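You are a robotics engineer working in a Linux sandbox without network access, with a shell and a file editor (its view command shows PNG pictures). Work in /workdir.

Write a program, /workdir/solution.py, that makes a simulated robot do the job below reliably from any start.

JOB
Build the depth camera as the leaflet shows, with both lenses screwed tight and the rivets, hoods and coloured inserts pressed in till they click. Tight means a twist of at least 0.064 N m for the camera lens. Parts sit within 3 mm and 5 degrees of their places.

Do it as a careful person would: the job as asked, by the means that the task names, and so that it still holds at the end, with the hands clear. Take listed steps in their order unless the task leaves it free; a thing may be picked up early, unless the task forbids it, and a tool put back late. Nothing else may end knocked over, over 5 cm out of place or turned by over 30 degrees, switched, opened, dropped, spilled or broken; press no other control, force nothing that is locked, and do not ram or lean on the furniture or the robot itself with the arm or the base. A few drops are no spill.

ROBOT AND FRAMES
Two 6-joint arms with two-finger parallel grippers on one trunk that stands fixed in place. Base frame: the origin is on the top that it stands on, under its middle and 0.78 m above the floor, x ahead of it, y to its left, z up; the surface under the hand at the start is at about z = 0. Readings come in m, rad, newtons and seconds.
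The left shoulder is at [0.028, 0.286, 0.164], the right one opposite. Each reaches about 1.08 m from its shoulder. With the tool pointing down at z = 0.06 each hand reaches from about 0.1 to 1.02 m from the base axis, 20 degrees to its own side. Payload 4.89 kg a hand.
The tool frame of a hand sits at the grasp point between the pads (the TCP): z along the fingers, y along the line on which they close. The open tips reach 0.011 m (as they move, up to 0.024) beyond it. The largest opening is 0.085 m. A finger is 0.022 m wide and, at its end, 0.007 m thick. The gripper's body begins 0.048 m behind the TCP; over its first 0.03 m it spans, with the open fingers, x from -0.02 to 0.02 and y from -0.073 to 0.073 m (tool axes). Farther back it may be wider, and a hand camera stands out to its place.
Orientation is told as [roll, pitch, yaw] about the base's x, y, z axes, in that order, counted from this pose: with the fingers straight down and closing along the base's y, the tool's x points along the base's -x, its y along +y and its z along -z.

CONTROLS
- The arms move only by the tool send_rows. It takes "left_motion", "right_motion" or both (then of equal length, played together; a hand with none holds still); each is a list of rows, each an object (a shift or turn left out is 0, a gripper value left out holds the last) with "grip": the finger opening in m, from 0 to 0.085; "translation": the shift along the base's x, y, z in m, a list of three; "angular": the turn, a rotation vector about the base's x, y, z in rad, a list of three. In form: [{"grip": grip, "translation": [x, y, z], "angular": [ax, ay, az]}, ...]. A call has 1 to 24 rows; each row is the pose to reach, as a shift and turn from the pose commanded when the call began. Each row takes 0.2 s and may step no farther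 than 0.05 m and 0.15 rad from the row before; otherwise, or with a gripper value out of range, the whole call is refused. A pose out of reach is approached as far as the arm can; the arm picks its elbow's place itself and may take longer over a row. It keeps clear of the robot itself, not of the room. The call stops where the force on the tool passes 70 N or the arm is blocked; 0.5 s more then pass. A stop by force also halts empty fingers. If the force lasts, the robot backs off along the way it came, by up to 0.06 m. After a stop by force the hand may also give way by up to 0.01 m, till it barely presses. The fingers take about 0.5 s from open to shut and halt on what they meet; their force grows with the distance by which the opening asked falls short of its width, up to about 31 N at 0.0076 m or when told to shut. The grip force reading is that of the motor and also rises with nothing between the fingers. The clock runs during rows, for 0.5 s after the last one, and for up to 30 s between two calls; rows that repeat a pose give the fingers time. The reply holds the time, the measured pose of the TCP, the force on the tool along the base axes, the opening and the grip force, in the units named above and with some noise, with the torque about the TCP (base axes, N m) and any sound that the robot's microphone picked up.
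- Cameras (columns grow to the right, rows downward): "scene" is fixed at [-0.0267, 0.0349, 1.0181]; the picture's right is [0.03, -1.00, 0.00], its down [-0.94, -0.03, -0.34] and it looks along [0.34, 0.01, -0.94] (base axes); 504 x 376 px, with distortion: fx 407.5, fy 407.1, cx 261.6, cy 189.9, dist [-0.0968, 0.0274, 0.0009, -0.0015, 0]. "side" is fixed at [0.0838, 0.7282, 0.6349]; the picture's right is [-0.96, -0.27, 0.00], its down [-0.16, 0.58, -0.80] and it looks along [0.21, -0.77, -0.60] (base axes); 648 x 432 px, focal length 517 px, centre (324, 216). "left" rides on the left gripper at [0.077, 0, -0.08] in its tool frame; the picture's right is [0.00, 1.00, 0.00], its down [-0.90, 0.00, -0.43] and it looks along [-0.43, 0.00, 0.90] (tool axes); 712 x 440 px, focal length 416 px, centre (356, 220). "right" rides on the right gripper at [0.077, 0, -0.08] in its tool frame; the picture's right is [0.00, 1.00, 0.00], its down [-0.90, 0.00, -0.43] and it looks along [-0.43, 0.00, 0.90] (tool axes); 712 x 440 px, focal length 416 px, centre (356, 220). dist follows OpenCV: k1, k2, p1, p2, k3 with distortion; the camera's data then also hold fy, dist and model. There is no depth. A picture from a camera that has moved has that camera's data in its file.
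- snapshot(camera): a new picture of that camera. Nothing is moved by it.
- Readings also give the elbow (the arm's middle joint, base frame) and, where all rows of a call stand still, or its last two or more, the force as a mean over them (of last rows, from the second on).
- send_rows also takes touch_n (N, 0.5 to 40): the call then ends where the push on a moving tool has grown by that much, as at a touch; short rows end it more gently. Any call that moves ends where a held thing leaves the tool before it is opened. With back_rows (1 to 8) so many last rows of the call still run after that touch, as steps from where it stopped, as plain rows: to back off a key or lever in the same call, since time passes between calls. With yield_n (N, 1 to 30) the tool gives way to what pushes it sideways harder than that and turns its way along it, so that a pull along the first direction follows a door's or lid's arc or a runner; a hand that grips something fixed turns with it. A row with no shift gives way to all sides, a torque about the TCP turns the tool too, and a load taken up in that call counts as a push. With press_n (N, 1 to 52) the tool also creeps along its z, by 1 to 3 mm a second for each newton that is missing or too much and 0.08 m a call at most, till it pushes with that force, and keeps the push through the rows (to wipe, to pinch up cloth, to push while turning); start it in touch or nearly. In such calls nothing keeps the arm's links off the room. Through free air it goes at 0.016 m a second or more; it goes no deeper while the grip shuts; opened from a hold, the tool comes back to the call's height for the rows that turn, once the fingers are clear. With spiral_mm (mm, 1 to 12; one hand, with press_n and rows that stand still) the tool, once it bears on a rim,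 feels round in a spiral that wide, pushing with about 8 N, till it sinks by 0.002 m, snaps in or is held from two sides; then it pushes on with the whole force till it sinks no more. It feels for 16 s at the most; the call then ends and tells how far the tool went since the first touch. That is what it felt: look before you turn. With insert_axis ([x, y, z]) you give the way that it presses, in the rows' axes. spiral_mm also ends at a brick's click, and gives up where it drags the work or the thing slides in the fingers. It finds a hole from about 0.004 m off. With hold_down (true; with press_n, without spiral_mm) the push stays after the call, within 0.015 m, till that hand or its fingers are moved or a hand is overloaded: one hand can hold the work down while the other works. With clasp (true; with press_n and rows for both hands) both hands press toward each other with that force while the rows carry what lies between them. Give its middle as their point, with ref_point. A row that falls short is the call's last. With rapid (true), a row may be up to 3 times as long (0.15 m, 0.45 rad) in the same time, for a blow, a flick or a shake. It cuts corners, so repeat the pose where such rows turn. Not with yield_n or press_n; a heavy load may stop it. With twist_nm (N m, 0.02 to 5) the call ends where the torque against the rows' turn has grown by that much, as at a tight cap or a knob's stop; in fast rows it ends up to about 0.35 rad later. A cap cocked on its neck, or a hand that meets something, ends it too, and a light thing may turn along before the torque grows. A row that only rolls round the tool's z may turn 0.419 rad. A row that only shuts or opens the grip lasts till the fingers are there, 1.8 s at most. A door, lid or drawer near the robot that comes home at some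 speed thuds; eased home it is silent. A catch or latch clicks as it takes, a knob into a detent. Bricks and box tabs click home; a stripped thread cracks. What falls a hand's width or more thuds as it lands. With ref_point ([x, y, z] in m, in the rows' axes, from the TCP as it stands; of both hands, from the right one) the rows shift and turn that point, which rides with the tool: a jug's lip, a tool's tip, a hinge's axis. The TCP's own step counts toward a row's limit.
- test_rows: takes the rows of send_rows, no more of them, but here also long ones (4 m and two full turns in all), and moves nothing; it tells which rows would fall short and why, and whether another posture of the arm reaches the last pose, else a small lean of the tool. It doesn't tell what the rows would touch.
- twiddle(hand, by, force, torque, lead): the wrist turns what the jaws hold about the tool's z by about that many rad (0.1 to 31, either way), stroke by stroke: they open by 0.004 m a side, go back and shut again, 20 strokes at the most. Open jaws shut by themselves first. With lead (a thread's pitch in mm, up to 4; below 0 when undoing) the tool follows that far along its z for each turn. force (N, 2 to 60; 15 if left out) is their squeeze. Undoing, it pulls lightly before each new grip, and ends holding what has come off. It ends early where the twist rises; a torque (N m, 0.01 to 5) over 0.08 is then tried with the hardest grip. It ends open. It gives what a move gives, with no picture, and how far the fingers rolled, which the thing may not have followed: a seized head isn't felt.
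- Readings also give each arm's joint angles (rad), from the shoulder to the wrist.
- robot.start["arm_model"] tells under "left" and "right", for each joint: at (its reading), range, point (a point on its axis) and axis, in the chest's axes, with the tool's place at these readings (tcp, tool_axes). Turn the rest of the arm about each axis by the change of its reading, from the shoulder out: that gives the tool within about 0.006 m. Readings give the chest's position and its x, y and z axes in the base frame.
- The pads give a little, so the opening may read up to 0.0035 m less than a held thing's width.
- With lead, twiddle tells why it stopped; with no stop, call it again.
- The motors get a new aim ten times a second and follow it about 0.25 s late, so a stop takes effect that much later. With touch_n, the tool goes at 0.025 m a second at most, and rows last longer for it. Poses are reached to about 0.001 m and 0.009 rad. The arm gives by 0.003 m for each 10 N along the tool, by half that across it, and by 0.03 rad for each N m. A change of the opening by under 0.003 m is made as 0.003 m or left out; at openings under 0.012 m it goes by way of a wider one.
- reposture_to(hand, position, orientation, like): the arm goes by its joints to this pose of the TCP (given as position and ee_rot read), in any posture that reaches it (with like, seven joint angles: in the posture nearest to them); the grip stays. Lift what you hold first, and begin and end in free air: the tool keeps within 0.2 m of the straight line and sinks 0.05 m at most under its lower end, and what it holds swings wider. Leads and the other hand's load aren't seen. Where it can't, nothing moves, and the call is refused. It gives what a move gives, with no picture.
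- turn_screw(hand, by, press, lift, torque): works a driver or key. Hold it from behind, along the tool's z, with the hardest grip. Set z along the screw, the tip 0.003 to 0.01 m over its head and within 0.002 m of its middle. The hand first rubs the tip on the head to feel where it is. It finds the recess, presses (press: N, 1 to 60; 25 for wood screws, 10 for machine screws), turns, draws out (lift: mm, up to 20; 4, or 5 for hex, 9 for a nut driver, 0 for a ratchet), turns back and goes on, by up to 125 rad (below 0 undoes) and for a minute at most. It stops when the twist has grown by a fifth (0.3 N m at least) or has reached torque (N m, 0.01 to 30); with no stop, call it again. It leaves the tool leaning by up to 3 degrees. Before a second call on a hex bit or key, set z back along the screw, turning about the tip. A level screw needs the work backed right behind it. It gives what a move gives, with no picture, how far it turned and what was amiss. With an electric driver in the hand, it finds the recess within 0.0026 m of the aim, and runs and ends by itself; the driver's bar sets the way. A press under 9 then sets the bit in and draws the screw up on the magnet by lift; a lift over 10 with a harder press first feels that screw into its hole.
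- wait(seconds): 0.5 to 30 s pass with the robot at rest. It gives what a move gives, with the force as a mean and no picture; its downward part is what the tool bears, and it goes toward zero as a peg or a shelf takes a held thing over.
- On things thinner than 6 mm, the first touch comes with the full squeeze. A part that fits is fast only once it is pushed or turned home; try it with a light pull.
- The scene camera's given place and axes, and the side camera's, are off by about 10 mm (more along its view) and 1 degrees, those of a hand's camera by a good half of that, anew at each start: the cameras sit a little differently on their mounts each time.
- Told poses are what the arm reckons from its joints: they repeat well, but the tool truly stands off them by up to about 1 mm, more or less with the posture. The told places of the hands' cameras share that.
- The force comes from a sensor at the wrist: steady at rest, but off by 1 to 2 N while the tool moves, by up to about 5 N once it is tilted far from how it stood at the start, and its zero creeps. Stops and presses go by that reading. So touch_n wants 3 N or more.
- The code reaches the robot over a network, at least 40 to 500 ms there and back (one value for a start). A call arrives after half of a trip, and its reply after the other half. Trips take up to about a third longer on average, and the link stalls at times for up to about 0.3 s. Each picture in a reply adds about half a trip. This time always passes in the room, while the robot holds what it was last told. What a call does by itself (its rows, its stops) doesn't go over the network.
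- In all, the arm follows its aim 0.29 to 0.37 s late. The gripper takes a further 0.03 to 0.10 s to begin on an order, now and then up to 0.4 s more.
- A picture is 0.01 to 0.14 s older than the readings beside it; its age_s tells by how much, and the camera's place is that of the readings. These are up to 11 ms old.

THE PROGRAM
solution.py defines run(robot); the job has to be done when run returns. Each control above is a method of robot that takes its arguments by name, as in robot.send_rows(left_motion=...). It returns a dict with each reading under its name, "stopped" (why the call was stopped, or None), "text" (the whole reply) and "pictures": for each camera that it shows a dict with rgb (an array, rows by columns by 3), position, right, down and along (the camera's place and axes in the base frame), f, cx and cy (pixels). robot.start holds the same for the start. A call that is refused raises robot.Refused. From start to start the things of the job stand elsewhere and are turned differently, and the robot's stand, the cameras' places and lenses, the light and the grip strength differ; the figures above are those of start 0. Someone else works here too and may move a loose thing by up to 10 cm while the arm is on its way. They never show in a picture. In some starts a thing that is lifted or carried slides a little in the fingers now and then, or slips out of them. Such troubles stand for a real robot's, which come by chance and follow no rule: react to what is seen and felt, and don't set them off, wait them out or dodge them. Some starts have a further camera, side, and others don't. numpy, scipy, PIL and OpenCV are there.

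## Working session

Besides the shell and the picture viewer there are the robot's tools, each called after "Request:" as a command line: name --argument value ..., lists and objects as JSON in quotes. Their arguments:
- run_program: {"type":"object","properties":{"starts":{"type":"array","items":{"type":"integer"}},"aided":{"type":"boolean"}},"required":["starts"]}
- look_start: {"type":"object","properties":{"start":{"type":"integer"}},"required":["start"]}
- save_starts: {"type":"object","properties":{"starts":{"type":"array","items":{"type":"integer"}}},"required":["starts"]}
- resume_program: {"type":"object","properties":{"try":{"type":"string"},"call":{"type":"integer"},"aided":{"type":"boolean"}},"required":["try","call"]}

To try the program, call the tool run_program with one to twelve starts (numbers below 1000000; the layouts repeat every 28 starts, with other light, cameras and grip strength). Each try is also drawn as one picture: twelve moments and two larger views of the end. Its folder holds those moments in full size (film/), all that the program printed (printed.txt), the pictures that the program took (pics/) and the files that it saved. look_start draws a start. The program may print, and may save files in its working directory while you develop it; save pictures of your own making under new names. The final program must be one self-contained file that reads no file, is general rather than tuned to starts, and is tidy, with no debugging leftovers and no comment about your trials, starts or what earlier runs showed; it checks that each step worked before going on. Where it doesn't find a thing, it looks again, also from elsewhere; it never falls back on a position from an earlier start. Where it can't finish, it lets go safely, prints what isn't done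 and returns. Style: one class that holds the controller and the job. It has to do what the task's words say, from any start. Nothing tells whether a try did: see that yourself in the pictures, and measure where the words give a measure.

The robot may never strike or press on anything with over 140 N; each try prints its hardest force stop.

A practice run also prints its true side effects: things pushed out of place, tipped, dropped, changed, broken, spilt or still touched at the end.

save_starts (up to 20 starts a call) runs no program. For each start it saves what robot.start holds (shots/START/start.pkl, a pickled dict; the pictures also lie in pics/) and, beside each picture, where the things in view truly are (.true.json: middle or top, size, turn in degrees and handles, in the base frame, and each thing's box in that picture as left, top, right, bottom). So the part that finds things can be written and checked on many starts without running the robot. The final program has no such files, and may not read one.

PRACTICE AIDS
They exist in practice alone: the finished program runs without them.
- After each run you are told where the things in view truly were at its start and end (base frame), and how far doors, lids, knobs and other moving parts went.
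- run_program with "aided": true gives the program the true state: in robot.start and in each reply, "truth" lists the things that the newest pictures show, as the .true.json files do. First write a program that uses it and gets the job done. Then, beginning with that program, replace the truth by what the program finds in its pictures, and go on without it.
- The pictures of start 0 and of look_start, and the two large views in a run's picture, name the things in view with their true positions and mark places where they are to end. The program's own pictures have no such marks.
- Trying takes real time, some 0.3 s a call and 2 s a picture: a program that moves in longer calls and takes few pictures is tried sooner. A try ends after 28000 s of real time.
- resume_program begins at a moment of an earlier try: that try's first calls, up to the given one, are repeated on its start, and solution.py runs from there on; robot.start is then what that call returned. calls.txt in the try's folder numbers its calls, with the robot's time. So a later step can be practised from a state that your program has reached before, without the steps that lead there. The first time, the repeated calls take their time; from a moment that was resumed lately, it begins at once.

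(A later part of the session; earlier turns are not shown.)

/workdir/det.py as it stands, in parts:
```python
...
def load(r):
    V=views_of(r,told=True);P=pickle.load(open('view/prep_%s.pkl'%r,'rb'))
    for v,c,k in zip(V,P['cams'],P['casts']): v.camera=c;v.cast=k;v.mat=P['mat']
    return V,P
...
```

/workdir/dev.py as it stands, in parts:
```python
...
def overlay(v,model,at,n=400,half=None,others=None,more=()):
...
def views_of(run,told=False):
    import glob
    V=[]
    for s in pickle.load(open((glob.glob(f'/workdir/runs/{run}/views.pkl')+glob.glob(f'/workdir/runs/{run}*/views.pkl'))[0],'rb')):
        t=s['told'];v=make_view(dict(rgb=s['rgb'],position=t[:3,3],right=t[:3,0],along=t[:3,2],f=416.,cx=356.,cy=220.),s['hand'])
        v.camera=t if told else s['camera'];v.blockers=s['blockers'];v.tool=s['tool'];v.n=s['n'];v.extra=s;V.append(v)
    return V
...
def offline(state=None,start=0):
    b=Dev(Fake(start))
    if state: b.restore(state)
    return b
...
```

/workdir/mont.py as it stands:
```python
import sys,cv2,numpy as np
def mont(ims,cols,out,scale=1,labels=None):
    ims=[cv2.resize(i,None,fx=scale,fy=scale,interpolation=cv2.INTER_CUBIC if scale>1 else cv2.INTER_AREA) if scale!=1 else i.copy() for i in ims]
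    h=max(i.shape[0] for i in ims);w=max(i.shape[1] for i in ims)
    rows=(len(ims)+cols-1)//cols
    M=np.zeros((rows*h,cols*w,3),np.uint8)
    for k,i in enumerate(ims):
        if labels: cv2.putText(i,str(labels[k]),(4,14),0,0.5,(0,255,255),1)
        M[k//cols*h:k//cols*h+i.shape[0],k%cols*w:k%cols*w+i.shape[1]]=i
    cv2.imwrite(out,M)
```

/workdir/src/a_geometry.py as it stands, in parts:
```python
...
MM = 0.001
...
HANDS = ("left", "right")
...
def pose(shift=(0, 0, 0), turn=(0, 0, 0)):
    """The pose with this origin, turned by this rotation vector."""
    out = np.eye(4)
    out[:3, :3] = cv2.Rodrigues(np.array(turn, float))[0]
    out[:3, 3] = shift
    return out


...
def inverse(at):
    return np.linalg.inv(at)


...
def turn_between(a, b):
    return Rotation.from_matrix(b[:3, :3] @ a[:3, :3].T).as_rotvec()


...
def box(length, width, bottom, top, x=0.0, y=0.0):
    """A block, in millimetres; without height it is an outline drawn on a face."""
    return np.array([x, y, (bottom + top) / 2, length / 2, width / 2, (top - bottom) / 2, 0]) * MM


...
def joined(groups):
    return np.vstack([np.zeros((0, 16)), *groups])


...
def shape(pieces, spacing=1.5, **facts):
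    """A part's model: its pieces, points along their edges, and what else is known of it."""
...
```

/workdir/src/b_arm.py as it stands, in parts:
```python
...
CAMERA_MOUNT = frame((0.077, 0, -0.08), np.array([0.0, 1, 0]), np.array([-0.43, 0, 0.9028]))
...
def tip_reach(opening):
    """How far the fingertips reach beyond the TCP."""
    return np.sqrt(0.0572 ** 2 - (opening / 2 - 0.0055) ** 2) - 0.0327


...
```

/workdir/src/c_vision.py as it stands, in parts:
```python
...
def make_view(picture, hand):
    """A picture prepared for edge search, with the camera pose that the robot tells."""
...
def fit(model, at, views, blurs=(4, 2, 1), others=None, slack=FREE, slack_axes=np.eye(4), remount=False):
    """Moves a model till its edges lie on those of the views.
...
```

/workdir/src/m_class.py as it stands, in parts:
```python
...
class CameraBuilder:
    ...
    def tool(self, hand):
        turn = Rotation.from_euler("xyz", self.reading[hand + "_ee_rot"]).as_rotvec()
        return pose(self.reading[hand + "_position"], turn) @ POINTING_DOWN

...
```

```bash
cd /workdir && sed -n 1,130p runs/028_start4/log.txt | cut -c1-190
```

```text
49 112 prepared, lost []
49 112 == checkpoint 0
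58 161   inspect r camera back flat share 0.70 moved [ 0.4  0.2 -0. ] err[0.6 0.  1. ] tilt 0/0
58 161   take seat r cost 0.4 lean 0.00 open 55/69
64 174    hold w56.0 share 0.83 fix [-0.  -0.1 -0.3] [ 1.   0.4 -0.1] err[ 0.3 -0.5  1.1] tilt 1/0
66 180      cmd r {'touch_n': 4} [282.5  -3.1  31. ] F [-0.4  0.2 -5.4] Mz 0.01  15  ;  
68 184   set down camera back [282.4  -4.    6. ] z[-0.0, 0.0, 1.0] yaw-90.0
75 194    host  back 3 shares [0.72, 0.7, 0.68] moved [-0.4 -0.3  0.4] err[ 0.1 -0.3  0.7] tilt 0/0
75 194 == checkpoint 1
83 211   inspect l circuit board flat share 0.79 moved [0.2 1.1 0.2] err[0.8 0.5 0.4] tilt 0/0
83 211   take seat l cost -0.0 lean 0.00 open 44/58
89 223    hold w44.0 share 0.71 fix [0.4 0.2 0.9] [ 0.7 -0.4 -0. ] err[-0.2  0.2 -0. ] tilt 1/0
93 230    host  back 2 shares [0.71, 0.71, 0.7] moved [0.4 0.7 0.4] err[0.4 0.5 1.1] tilt 0/0
95 233    check False shares 0.66 0.66 [0. 0. 0.] [-0. -0. -0.] before err[-0.1 -0.3 -0.2] tilt 0/1
101 247      cmd l {'touch_n': 4} [282.7  -2.7  48.7] F [-0.4  0.2  0.5] Mz -0.01  18  ;  
101 247    release at [-0.3 -0.2  0.8] F [-0.4  0.2  0.5]
110 259    host  back 3 shares [0.69, 0.77, 0.67] moved [ 0.   0.1 -0.7] err[0.5 0.6 0.3] tilt 0/0
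110 259    confirm share 0.74 [-0.3  0.5  0.6] err[ 0.5 -0.4  0.1] tilt 0/0
110 259 == checkpoint 2
118 275   inspect l image sensor flat share 0.72 moved [0.8 0.4 0.2] err[1.2 0.4 0.4] tilt 0/0
118 275   take seat l cost -0.2 lean 0.00 open 24/38
130 302    host board 3 shares [0.75, 0.78] moved [-0.1  0.2 -0.6] err[0.9 0.1 0.1] tilt 0/0
132 305    check False shares 0.37 0.50 [-1.2  0.2  3.3] [-0.  -0.2  0. ] before err[ 0.1 -0.5  1.6] tilt 0/0
135 311      cmd l {'touch_n': 4} [283.1  49.3  68.5] F [-0.6  0.1  0.4] Mz -0.01  3  ;  
136 312      cmd l {'touch_n': 4} [283.1  49.3  68.4] F [-0.4  0.3  0.5] Mz -0.02  3  ;  
137 330      cmd l {'press_n': 9, 'spiral_mm': 4, 'insert_axis': [0, 0, -1]} [287.1  50.3  64.4] F [2.8 7.8 7.2] Mz -0.1  
138 332    release at [-0.5  3.1  1.8] F [2.4 6.3 4.3]
147 344    host board 3 shares [0.73, 0.77] moved [1.8 1.3 0.1] err[0.6 0.5 0.2] tilt 0/0
147 344    confirm share 0.70 [ 0.8 -0.2  0.3] err[0.6 0.4 0.5] tilt 0/0
147 344 == checkpoint 3
154 357   inspect l image sensor flat share 0.71 moved [ 0.7  0.6 -0.1] err[ 1.3  0.5 -0. ] tilt 0/0
154 357   take seat l cost 0.1 lean 0.00 open 24/38
158 368 !! SETBACK 3 the image sensor is not in the fingers
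160 372   look for image sensor
171 395   found [346.   56.1   5.3] z[-0.0, 0.0, 1.0] yaw51.9 err[ 1.   0.1 -0.4] tilt 0/0 lost []
179 422   inspect l image sensor flat share 0.68 moved [-0.   0.6  1. ] err[1.  0.8 0.6] tilt 0/0
179 422   take seat l cost -0.1 lean 0.00 open 24/38
190 445    host board 3 shares [0.71, 0.69] moved [-0.   0.2 -0.2] err[0.6 0.6 0. ] tilt 0/0
192 447    check False shares 0.39 0.43 [ 0.9  0.1 -1.2] [ 0.  -2.9  0. ] before err[0.5 0.8 1.5] tilt 0/0
197 458      cmd l {'touch_n': 4} [282.7 -52.7  63.4] F [0.2 0.2 0.9] Mz 0.0  6  ;  
198 459      cmd l {'touch_n': 4} [282.7 -52.7  63.4] F [-0.1  0.1  0.8] Mz 0.0  3  ;  
199 477      cmd l {'press_n': 9, 'spiral_mm': 4, 'insert_axis': [0, 0, -1]} [286.1 -47.2  63.4] F [-4.7  7.5  8.9] Mz 0.08  
201 480 !! SETBACK 3 the image sensor does not go in
207 487    host board 3 shares [0.7, 0.69] moved [1.7 5.3 0.3] err[ 1.4 -0.1  0.3] tilt 0/0
209 490    check False shares 0.37 0.43 [ 2.7 -0.  -3. ] [ 0.  -4.6 -0. ] before err[0.5 0.  1.7] tilt 0/0
214 500      cmd l {'touch_n': 4} [286.4 -47.5  63.1] F [0.2 0.6 1. ] Mz -0.02  8  ;  
214 500    release at [ 0.1 -0.1  1.4] F [0.2 0.6 1. ]
223 512    host board 3 shares [0.7, 0.73] moved [ 0.  -0.1 -0.1] err[ 1.4 -0.2  0.3] tilt 0/0
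223 512    confirm share 0.60 [0.6 0.3 0.7] err[0.6 0.8 0.5] tilt 0/0
223 512 == checkpoint 4
231 530   inspect r dot projector flat share 0.86 moved [ 0.5 -0.1  0.4] err[ 1.1 -0.7  0.6] tilt 0/0
231 530   take seat r cost -0.4 lean 0.00 open 18/32
236 542      cmd r {} [337.  -80.1  77.5] F [-0.3 -0.1  0.2] Mz -0.02  5  the held thing left the tool;  
236 542 !! SETBACK 4 the dot projector is not in the fingers
238 546   look for dot projector
250 576   found [336.5 -80.3   5.4] z[0.0, -0.0, 1.0] yaw0.0 err[ 0.5 -0.3 -0.1] tilt 0/0 lost []
257 592   inspect r dot projector flat share 0.85 moved [-0.1 -0.7  0.8] err[ 0.4 -0.9  0.8] tilt 0/0
257 592   take seat r cost -0.4 lean 0.00 open 18/32
268 614    host board 3 shares [0.75, 0.8] moved [-0.6 -0.6  0.2] err[ 0.7 -0.8  0.5] tilt 0/0
270 616    check False shares 0.70 0.73 [0.2 0.  2. ] [ 0.  0. -0.] before err[0.6 0.4 3.7] tilt 0/0
278 631      cmd r {'touch_n': 4} [285.7  19.2  65. ] F [-0.3  0.1  1.2] Mz -0.01  6  ;  
279 633      cmd r {'touch_n': 4} [285.6  19.2  65. ] F [-0.6 -0.1  1.2] Mz -0.01  3  ;  
280 646      cmd r {'press_n': 9, 'spiral_mm': 4, 'insert_axis': [0, 0, -1]} [279.7  12.9  64.6] F [ 7.1 -5.5  9.7] Mz 0.01  
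282 650 !! SETBACK 4 the dot projector does not go in
288 657    host board 3 shares [0.73, 0.36] moved [0. 0. 0.] err[8.7 6.2 0.5] tilt 0/0
288 657 !! SETBACK 4 the assembly is not where it was
290 664      cmd r {'touch_n': 4} [283.4  17.3  69.8] F [-0.7  0.3  2.2] Mz -0.02  2  ;  
292 668   set down dot projector [282.5  16.4   5. ] z[0.0, 0.0, 1.0] yaw0.2
292 668   look for circuit board
305 702   found [277.9  -1.9  27.1] z[0.0, -0.0, 1.0] yaw-87.6 err[0.9 0.1 0.1] tilt 0/0 lost ['dot projector']
305 702   look for dot projector
375 880 !! SETBACK 4 the dot projector is nowhere to be seen
377 887   look for dot projector
444 1054 !! SETBACK 4 the dot projector is nowhere to be seen
446 1061   look for dot projector
513 1228 !! SETBACK 4 the dot projector is nowhere to be seen
515 1234   look for dot projector
579 1394 !! SETBACK 4 the dot projector is nowhere to be seen
581 1401   look for dot projector
650 1576 !! SETBACK 4 the dot projector is nowhere to be seen
652 1583   look for dot projector
722 1764 !! SETBACK 4 the dot projector is nowhere to be seen
724 1772   look for dot projector
792 1941 !! SETBACK 4 the dot projector is nowhere to be seen
```

```bash
cd /workdir && grep -E "check |SETB|left the|look for|found" runs/028_start2/log.txt | cut -c1-170 | head -16; echo; grep -E "check |SETB|left the|look for|found" runs/028_start3/log.txt | cut -c1-170 | head -22; sed -n '/checkpoint 6/,$p' runs/028_start3/log.txt | head -28 | cut -c1-170; echo; sed -n 111,135p runs/028_start1/log.txt | cut -c1-170
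```

```text
96 201    check False shares 0.75 0.76 [-0.1 -0.   0.1] [ 0.1 -0.1 -0. ] before err[-0.3  0.6  0.4] tilt 0/0
130 251    check False shares 0.54 0.60 [-1.2 -0.1  1.4] [-0.  -0.7  0. ] before err[-0.3 -0.6  0.2] tilt 0/0
181 347    check False shares 0.70 0.71 [-0.7  0.  -0.5] [ 0.  -0.6 -0. ] before err[ 0.4 -0.1  1.5] tilt 0/0
217 412    check False shares 0.65 0.65 [ 0.6 -0.1 -0.4] [ 0.  -0.1  0. ] before err[ 0.2 -0.4  1. ] tilt 0/0
253 459    check False shares 0.68 0.74 [-2.8  0.2  3. ] [ 0. -1. -0.] before err[ 0.2 -0.7  0.4] tilt 0/0
289 520    check False shares 0.80 0.80 [0.  0.1 0. ] [-0. -0.  0.] before err[0.1 0.7 2.8] tilt 0/1
307 546 !! SETBACK 6 the assembly is not where it was
309 549   look for camera cover
322 577   found [334.7  52.6  24.5] z[0.0, 0.0, 1.0] yaw-94.1 err[-0.3  0.6  0.5] tilt 0/0 lost []
329 586 !! SETBACK 6 the assembly is not where it was
331 590   look for camera cover
343 614   found [334.3  52.3  24.4] z[-0.0, -0.0, 1.0] yaw-94.2 err[-0.7  0.3  0.4] tilt 0/0 lost []
350 626 !! SETBACK 6 the assembly is not where it was
352 629   look for camera cover
365 660   found [334.5  52.2  24.3] z[0.0, 0.0, 1.0] yaw-94.2 err[-0.5  0.2  0.3] tilt 0/0 lost []
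372 673 !! SETBACK 6 the assembly is not where it was

98 248    check False shares 0.71 0.71 [-0.  -0.1  0. ] [ 0.1 -0.  -0. ] before err[-0.3 -0.1 -0.2] tilt 0/0
132 308    check False shares 0.48 0.50 [ 1.2 -0.8 -1.8] [-0.   1.7  0. ] before err[ 0.4 -0.8  0.3] tilt 0/0
159 359 !! SETBACK 3 the image sensor is not in the fingers
161 363   look for image sensor
174 395   found [322.5 -59.4   6.6] z[0.0, 0.0, 1.0] yaw3.3 err[-0.5  0.6  0.8] tilt 0/0 lost []
194 440    check False shares 0.47 0.52 [-1.  -0.   1.9] [-0. -0.  0.] before err[0.8 0.4 1.8] tilt 0/0
225 493    check False shares 0.67 0.68 [ 0.4  0.1 -0.4] [-0.  -0.3 -0. ] before err[ 1.2 -0.2  1. ] tilt 0/0
262 576    check False shares 0.60 0.66 [-2.2  0.2  2.3] [-0.  -1.5  0. ] before err[ 0.3 -1.  -0.3] tilt 0/0
299 645    check False shares 0.73 0.73 [ 0.1  0.1 -0.1] [-0.1 -0.1  0. ] before err[0.2 0.2 0.4] tilt 0/1
311 666 !! SETBACK 6 the assembly is not where it was
313 670   look for camera cover
326 703   found [265.9 -99.6  23.6] z[0.0, -0.0, 1.0] yaw86.7 err[-0.1  0.4 -0.4] tilt 0/0 lost []
346 743      cmd r {} [ 354.4 -306.7   86.8] F [-2.5  0.2 -0.4] Mz -0.01  5  the held thing left the tool;  
348 748    check False shares 0.00 0.00 [ 0. -0. -0.] [-0. -0. -0.] before err[-17.9  88.9 189.8] tilt 83/180
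356 763 !! SETBACK 7 the left hand does not make out the push rivet
278 600 == checkpoint 6
286 617   inspect r camera cover flat share 0.81 moved [-0.5 -0.6  0.8] err[1.  0.3 0.5] tilt 0/0
286 617   take seat r cost -0.7 lean 0.00 open 56/70
292 630    hold w56.1 share 0.65 fix [0.7 0.  0.4] [ 0.7  0.2 -0.1] err[ 1.  -0.6 -0.3] tilt 1/0
297 642    host  back 2 shares [0.7, 0.75, 0.64] moved [2.4 0.9 0.4] err[1.4 1.3 0.4] tilt 0/0
299 645    check False shares 0.73 0.73 [ 0.1  0.1 -0.1] [-0.1 -0.1  0. ] before err[0.2 0.2 0.4] tilt 0/1
302 654      cmd r {'touch_n': 4} [266.2 -99.6  57.9] F [-0.7 -1.3  1.3] Mz -0.04  22  ;  
302 654    release at [0.  0.  1.1] F [-0.7 -1.3  1.3]
311 666    host  back 3 shares [0.73, 0.8, 0.0] moved [0. 0. 0.] err[1.4 1.3 0.4] tilt 0/0
311 666    confirm share 0.80 [ -0.6  -0.2 -16.7] err[0.4 0.3 0.2] tilt 0/0
311 666 !! SETBACK 6 the assembly is not where it was
313 670   look for camera cover
326 703   found [265.9 -99.6  23.6] z[0.0, -0.0, 1.0] yaw86.7 err[-0.1  0.4 -0.4] tilt 0/0 lost []
334 720    host  back 3 shares [0.93, 0.96, 0.0] moved [ 0.9 -0.   1. ] err[1.9 1.3 0.8] tilt 0/0
334 720    confirm share 0.83 [ 0.5  0.2 -0.7] err[0.9 0.3 0.6] tilt 0/0
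334 720 == checkpoint 7
341 730   inspect r push rivet flat share 0.78 moved [ 0.3 -0.4  0.3] err[0.9 0.5 0.1] tilt 180/180
341 730   take hand over r cost -0.4 lean 0.55 open 5/19
346 743      cmd r {} [ 354.4 -306.7   86.8] F [-2.5  0.2 -0.4] Mz -0.01  5  the held thing left the tool;  
346 743   hand over
348 748    check False shares 0.00 0.00 [ 0. -0. -0.] [-0. -0. -0.] before err[-17.9  88.9 189.8] tilt 83/180
356 763 !! SETBACK 7 the left hand does not make out the push rivet
364 780      cmd l {} [219.    8.3 241.7] F [-2.8 -2.7  2.3] Mz 0.48 out of reach 
366 783      cmd l {} [219.    8.3 241.5] F [-2.7 -2.6  2.4] Mz 0.45 out of reach 
368 786      cmd l {} [219.    8.3 241.5] F [-2.6 -2.7  2.4] Mz 0.46 out of reach 
370 790      cmd l {} [219.    8.3 241.5] F [-2.5 -2.5  2. ] Mz 0.43 out of reach 
372 793      cmd l {} [219.    8.3 241.5] F [-2.3 -2.6  2.3] Mz 0.41 out of reach 
374 796      cmd l {} [219.    8.3 241.5] F [-2.3 -2.7  2.2] Mz 0.42 out of reach 

535 997    confirm share 0.81 [-0.8 -2.1 -1.1] err[ 1.8 -1.   1.1] tilt 0/0
535 997 !! SETBACK 6 the camera cover does not sit in its place
544 1009   inspect l camera cover TILTED share 0.80 moved [ 0.1 -0.  -0.2] err[-0.1 -0.2 -0.2] tilt 0/0
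544 1009   take seat l cost 0.3 lean 0.01 open 56/70
550 1020    hold w56.1 share 0.73 fix [0.2 0.2 0.4] [ 0.7  0.1 -0.3] err[-0.4 -0.5 -0.7] tilt 0/0
554 1025    host  back 2 shares [0.71, 0.75, 0.57] moved [-1.5  0.8 -1.1] err[ 0.3 -0.3  0.2] tilt 0/0
556 1027    check False shares 0.76 0.76 [ 0. -0. -0.] [-0. -0.  0.] before err[-1.  -0.4 -1.1] tilt 0/0
561 1039      cmd l {'touch_n': 4} [197.3  45.1  55.4] F [-0.5  0.6  5.6] Mz 0.11  22  ;  
562 1040    release at [-0.1 -0.3  1.1] F [ 0.4 -0.3 -1.4]
571 1051    host  back 3 shares [0.46, 0.98, 0.0] moved [ 2.5 -0.4  0.9] err[ 2.8 -0.7  1.1] tilt 0/0
571 1051    confirm share 0.81 [-0.8 -2.3 -0.9] err[ 1.8 -0.7  0.9] tilt 0/0
571 1051 !! SETBACK 6 the camera cover does not sit in its place
580 1062   inspect l camera cover TILTED share 0.79 moved [-0.  -0.1  0.2] err[-0.4 -0.   0.1] tilt 1/0
580 1062   take seat l cost 0.3 lean 0.01 open 56/70
585 1073      cmd l {} [197.9  44.9  95.8] F [ 0.6 -0.2 -0.1] Mz -0.04  5  the held thing left the tool;  
585 1073 !! SETBACK 6 the camera cover is not in the fingers
587 1077   look for camera cover
658 1254 !! SETBACK 6 the camera cover is nowhere to be seen
```

```bash
cd /workdir && cat > t1.py <<'E'
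exec(open('dev.py').read())
for s in range(0,40,5):
    b=offline(None,s);out=[]
    for h in HANDS:
        p=b.robot.start['pictures'][h];v=make_view(p,h);m=inverse(CAMERA_MOUNT)@inverse(b.tool(h))@v.told
        out.append((m[:3,3]*1e3,turn_between(pose(),m)*57.3,p['f'],p['rgb'].shape[:2]))
    print(s,*out[0],*out[1])
E
python t1.py; sed -n '/checkpoint 6/,$p' runs/028_start2/log.txt | head -9 | cut -c1-170; grep -n -E "^(34[0-9]|35[0-9]|36[0-4]) " runs/028_start3/calls.txt | cut -c1-220; head -3 runs/028_start3/calls.txt | cut -c1-200
```

```text
0 [0.7  0.23 0.22] [ 0.   -0.02 -0.01] 416.0 (440, 712) [-0.4   0.18  0.31] [ 0.04  0.02 -0.01] 416.0 (440, 712)
5 [0.11 0.84 0.23] [ 0.04 -0.01  0.01] 416.0 (440, 712) [-0.1  -0.48  0.55] [0.02 0.02 0.07] 416.0 (440, 712)
10 [-0.4   0.49  0.12] [-0.01 -0.02 -0.  ] 416.0 (440, 712) [-0.11 -0.48 -0.06] [ 0.02 -0.01  0.05] 416.0 (440, 712)
15 [-0.1  -0.31 -0.04] [-0.01 -0.07 -0.01] 416.0 (440, 712) [ 0.29 -0.09  0.34] [ 0.03 -0.03  0.09] 416.0 (440, 712)
20 [0.6  0.05 0.13] [ 0.01 -0.05 -0.03] 416.0 (440, 712) [-0.11 -0.08  0.63] [ 0.03 -0.08  0.02] 416.0 (440, 712)
25 [ 0.35 -0.18 -0.09] [-0.18  0.03 -0.13] 416.0 (440, 712) [-0.1   0.06  0.58] [-0.13  0.02 -0.06] 416.0 (440, 712)
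30 [0.9  0.09 0.04] [-0.02  0.01  0.03] 416.0 (440, 712) [-0.41  0.26  0.29] [0.06 0.07 0.09] 416.0 (440, 712)
35 [0.5  0.36 0.17] [-0.03 -0.06  0.03] 416.0 (440, 712) [-0.8   0.14  0.4 ] [ 0.03 -0.03 -0.03] 416.0 (440, 712)
268 477 == checkpoint 6
276 492   inspect r camera cover flat share 0.76 moved [ 0.2  0.1 -0.4] err[0.3 0.3 0.9] tilt 0/0
276 492   take seat r cost -1.0 lean 0.00 open 56/70
282 502    hold w55.9 share 0.73 fix [ 1.2 -0.1 -1.8] [ 0.2  0.2 -0.1] err[-0.4 -1.3  2.9] tilt 0/0
287 518    host  back 2 shares [0.75, 0.83, 0.66] moved [1.3 1.5 0.6] err[0.1 0.6 1.3] tilt 0/0
289 520    check False shares 0.80 0.80 [0.  0.1 0. ] [-0. -0.  0.] before err[0.1 0.7 2.8] tilt 0/1
296 534      cmd r {'touch_n': 4} [335.   52.2  57.1] F [-0.8  1.2  4. ] Mz -0.09  20  ;  
298 536      cmd r {'touch_n': 4} [334.7  52.2  57.1] F [1.1 0.5 0.9] Mz 0.0  3  ;  
298 536    release at [-0.  -0.4  1.6] F [1.1 0.5 0.9]
340:340 730.5 s send_rows
341:341 730.9 s snapshot
342:342 735.0 s send_rows
343:343 737.6 s send_rows
344:344 739.6 s send_rows
345:345 741.0 s send_rows
346:346 743.1 s send_rows
347:347 748.3 s send_rows
348:348 748.6 s snapshot
349:349 750.5 s send_rows
350:350 756.4 s send_rows
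351:351 758.4 s send_rows
352:352 758.8 s snapshot
353:353 760.8 s send_rows
354:354 761.1 s snapshot
355:355 762.9 s send_rows
356:356 763.4 s snapshot
357:357 765.1 s send_rows
358:358 767.3 s send_rows
359:359 769.7 s send_rows
360:360 772.0 s send_rows
361:361 774.2 s send_rows
362:362 776.5 s send_rows
363:363 778.5 s send_rows
364:364 779.9 s send_rows
1 1.3 s send_rows
2 4.0 s send_rows
3 5.4 s send_rows
```

```bash
cd /workdir && cat > t1.py <<'E'
exec(open('dev.py').read())
for r in ('028_start1','028_start2','028_start3'):
  S=pickle.load(open(f'runs/{r}/views.pkl','rb'))
  for h in HANDS:
    M=np.array([np.r_[(m:=inverse(CAMERA_MOUNT)@inverse(s['tool'])@s['told'])[:3,3]*1e3,turn_between(pose(),m)*57.3] for s in S if s['hand']==h])
    print(r,h,M.mean(0),M.std(0))
E
python t1.py
```

```text
028_start1 left [-0.15  0.18  0.01 -0.03 -0.02  0.07] [0.56 0.3  0.22 0.06 0.05 0.05]
028_start1 right [ 0.04 -0.26  0.26 -0.02  0.    0.08] [0.35 0.25 0.19 0.06 0.06 0.04]
028_start2 left [-0.13  0.1  -0.01 -0.01 -0.    0.03] [0.32 0.45 0.25 0.05 0.04 0.04]
028_start2 right [ 0.22 -0.1   2.27 -0.03  0.    0.04] [0.26 0.26 0.17 0.05 0.05 0.05]
028_start3 left [-0.02  0.03 -0.09 -0.04 -0.01  0.01] [0.65 0.47 0.24 0.07 0.06 0.04]
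028_start3 right [ 0.12 -0.01  0.47 -0.04  0.02 -0.01] [0.35 0.44 0.24 0.05 0.07 0.05]
```

```bash
cd /workdir && cat > t1.py <<'E'
exec(open('dev.py').read())
for s in range(0,40):
    b=offline(None,s);out=[]
    for h in HANDS:
        p=b.robot.start['pictures'][h];v=make_view(p,h);m=inverse(CAMERA_MOUNT)@inverse(b.tool(h))@v.told
        if abs(m[:3,3]).max()>0.0011 or p['f']!=416: print(s,h,m[:3,3]*1e3,p['f'])
S=pickle.load(open('runs/028_start2/views.pkl','rb'))
print(np.array([np.r_[s['n'],(inverse(CAMERA_MOUNT)@inverse(s['tool'])@s['told'])[:3,3]*1e3] for s in S if s['hand']=='right'])[:8].tolist())
import glob
f=sorted(glob.glob('runs/*/shots.pkl'))[-1];s=pickle.load(open(f,'rb'))[0];print(f,s.keys(),s['read'].keys() if hasattr(s['read'],'keys') else '')
E
python t1.py; grep -n "snapshot" old*/*.py x*.py e*.py 2>/dev/null | head -5; ls
```

```text
2 right [ 0.2  -0.4   2.24] 416.0
27 right [ 0.5  -2.06  0.73] 416.0
[[8.0, 0.40000000000040004, 0.2922549040996758, 2.075520954291976], [23.0, 0.24139040334481, -0.048314895857937135, 2.1397685354785785], [25.0, 0.45905739663462675, -0.0069036690723001115, 2.151308964793271], [27.0, 0.2496499428081278, 0.22882399210695514, 2.0937492392143486], [29.0, -0.0628058548171051, 0.22625049191143942, 2.292070312399752], [31.0, 0.148896936435855, -0.11499726384223141, 2.2035405708493716], [33.0, -0.24427718969108395, 0.3459879411527589, 2.628029391772091], [35.0, 0.31646113724648206, 0.32895485851616724, 2.3941639371956036]]
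runs/005_start0/shots.pkl dict_keys(['position', 'right', 'down', 'along', 'f', 'cx', 'cy', 'age_s', 'rgb', 'hand', 'tag', 'read', 'truth']) dict_keys(['stopped', 't', 'left_position', 'left_ee_rot', 'left_force', 'left_moment', 'left_gripper_width', 'left_gripper_force', 'left_joint angles', 'left_elbow', 'right_position', 'right_ee_rot', 'right_force', 'right_moment', 'right_gripper_width', 'right_gripper_force', 'right_joint angles', 'right_elbow', "left joints allow a turn about the tool's z of", 'chest position', 'chest axes'])
x7.py:17:        T=b.robot.snapshot(camera='scene')['truth']+robot.start['truth']
xbase.py:10:            if k=='snapshot': s.truth=out.get('truth',[])
xlib.py:29:        o=s.r.snapshot(camera=h); p=o['pictures'][h]
an_probe.py
build.py
cal0.py
cal1.py
cal_004.npy
cal_004b.npy
det.py
dev.py
geo.py
kin0.py
m1.py
m_class_old.txt
mk.sh
mont.py
mounts.pkl
pics
runs
shots
solution.py
src
start0
t.py
t1.py
t2.py
truthtab.py
view
x2.py
x3.py
x4.py
x5.py
x6.py
x7.py
xbase.py
xlib.py
xr.py
```

```bash
cd /workdir && cat > t1.py <<'E'
exec(open('dev.py').read())
ims=[]
for r,n in (('028_start1',262),('028_start2',282),('028_start3',292)):
    v=[v for v in views_of(r) if v.n==n][0];v.blockers=joined([])
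    tip=tip_reach(0.056)/MM
    m=shape([box(22,7,tip-38,tip,0,s*31.5) for s in (-1,1)],1.5)
    f=fit(m,v.tool,[v],(4,2,1),slack=(0.003,)*3+(0.0005,)*3);print(r,(inverse(v.tool)@f.at)[:3,3]*1e3,f.share)
    ims.append(overlay(v,m,v.tool,600,170)[120:480])
mont(ims,2,'view/a.png')
E
python t1.py; grep -E "release|take|cmd" runs/028_start2/log.txt | head -24 | cut -c1-120
```

```text
028_start1 [-1.2  0.1  0.6] 0.49220407364595764
028_start2 [-1.18  0.15  0.51] 0.4644526132838624
028_start3 [-1.62 -0.38  1.25] 0.4011889836003261
59 140   take seat r cost 1.1 lean 0.03 open 55/69
67 159      cmd r {'touch_n': 4} [342.   56.5  31.9] F [-0.4  0.2 -3.8] Mz -0.01  14  ;  
84 184   take seat l cost 0.5 lean 0.00 open 44/58
101 212      cmd l {'touch_n': 4} [341.4  55.7  48.7] F [-0.6  0.6  1.5] Mz 0.03  19  ;  
101 212    release at [0.1 0.3 0.8] F [-0.6  0.6  1.5]
117 230   take seat l cost -0.9 lean 0.00 open 24/38
132 255      cmd l {'touch_n': 4} [342.5 107.7  66. ] F [-0.9  0.3  1.1] Mz 0.02  6  ;  
133 256      cmd l {'touch_n': 4} [342.5 107.7  65.9] F [-1.1  0.2  1.1] Mz 0.02  3  ;  
134 273      cmd l {'press_n': 9, 'spiral_mm': 4, 'insert_axis': [0, 0, -1]} [338.5 111.5  62.2] F [-3.  -0.3  8.3] Mz -
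135 274    release at [-4.2 -3.2 -1. ] F [-2.  -0.8  6. ]
152 298   take move r cost -0.2 lean 0.03 open 24/38
159 317      cmd r {'touch_n': 4} [ 253.2 -156.4   37.5] F [0.4 0.6 0. ] Mz 0.0  15  ;  
168 326   take seat r cost -0.7 lean 0.00 open 24/38
184 352      cmd r {'touch_n': 4} [337.4   9.   67.3] F [ 0.4 -0.1  0.1] Mz 0.02  6  ;  
185 353      cmd r {'touch_n': 4} [337.5   9.   67.1] F [ 0.3 -0.5  0.4] Mz 0.02  3  ;  
186 367      cmd r {'press_n': 9, 'spiral_mm': 4, 'insert_axis': [0, 0, -1]} [331.8   0.5  63.1] F [ 9.3 -1.   8.2] Mz -
187 368    release at [ 8.5 -6.5 -0.1] F [ 6.3 -0.6  2.5]
204 393   take seat l cost -1.0 lean 0.00 open 18/32
224 422      cmd l {'touch_n': 4} [335.   67.3  63.1] F [-1.   0.2  0.4] Mz 0.02  8  ;  
224 422    release at [ 0.1 -0.1 -0. ] F [-1.   0.2  0.4]
240 439   take seat l cost 2.0 lean 0.00 open 28/42
259 468      cmd l {'touch_n': 4} [332.8  34.7  62.4] F [-0.4  0.2  0.9] Mz 0.02  8  ;  
259 468    release at [0.  0.2 0.1] F [-0.4  0.2  0.9]
276 492   take seat r cost -1.0 lean 0.00 open 56/70
```

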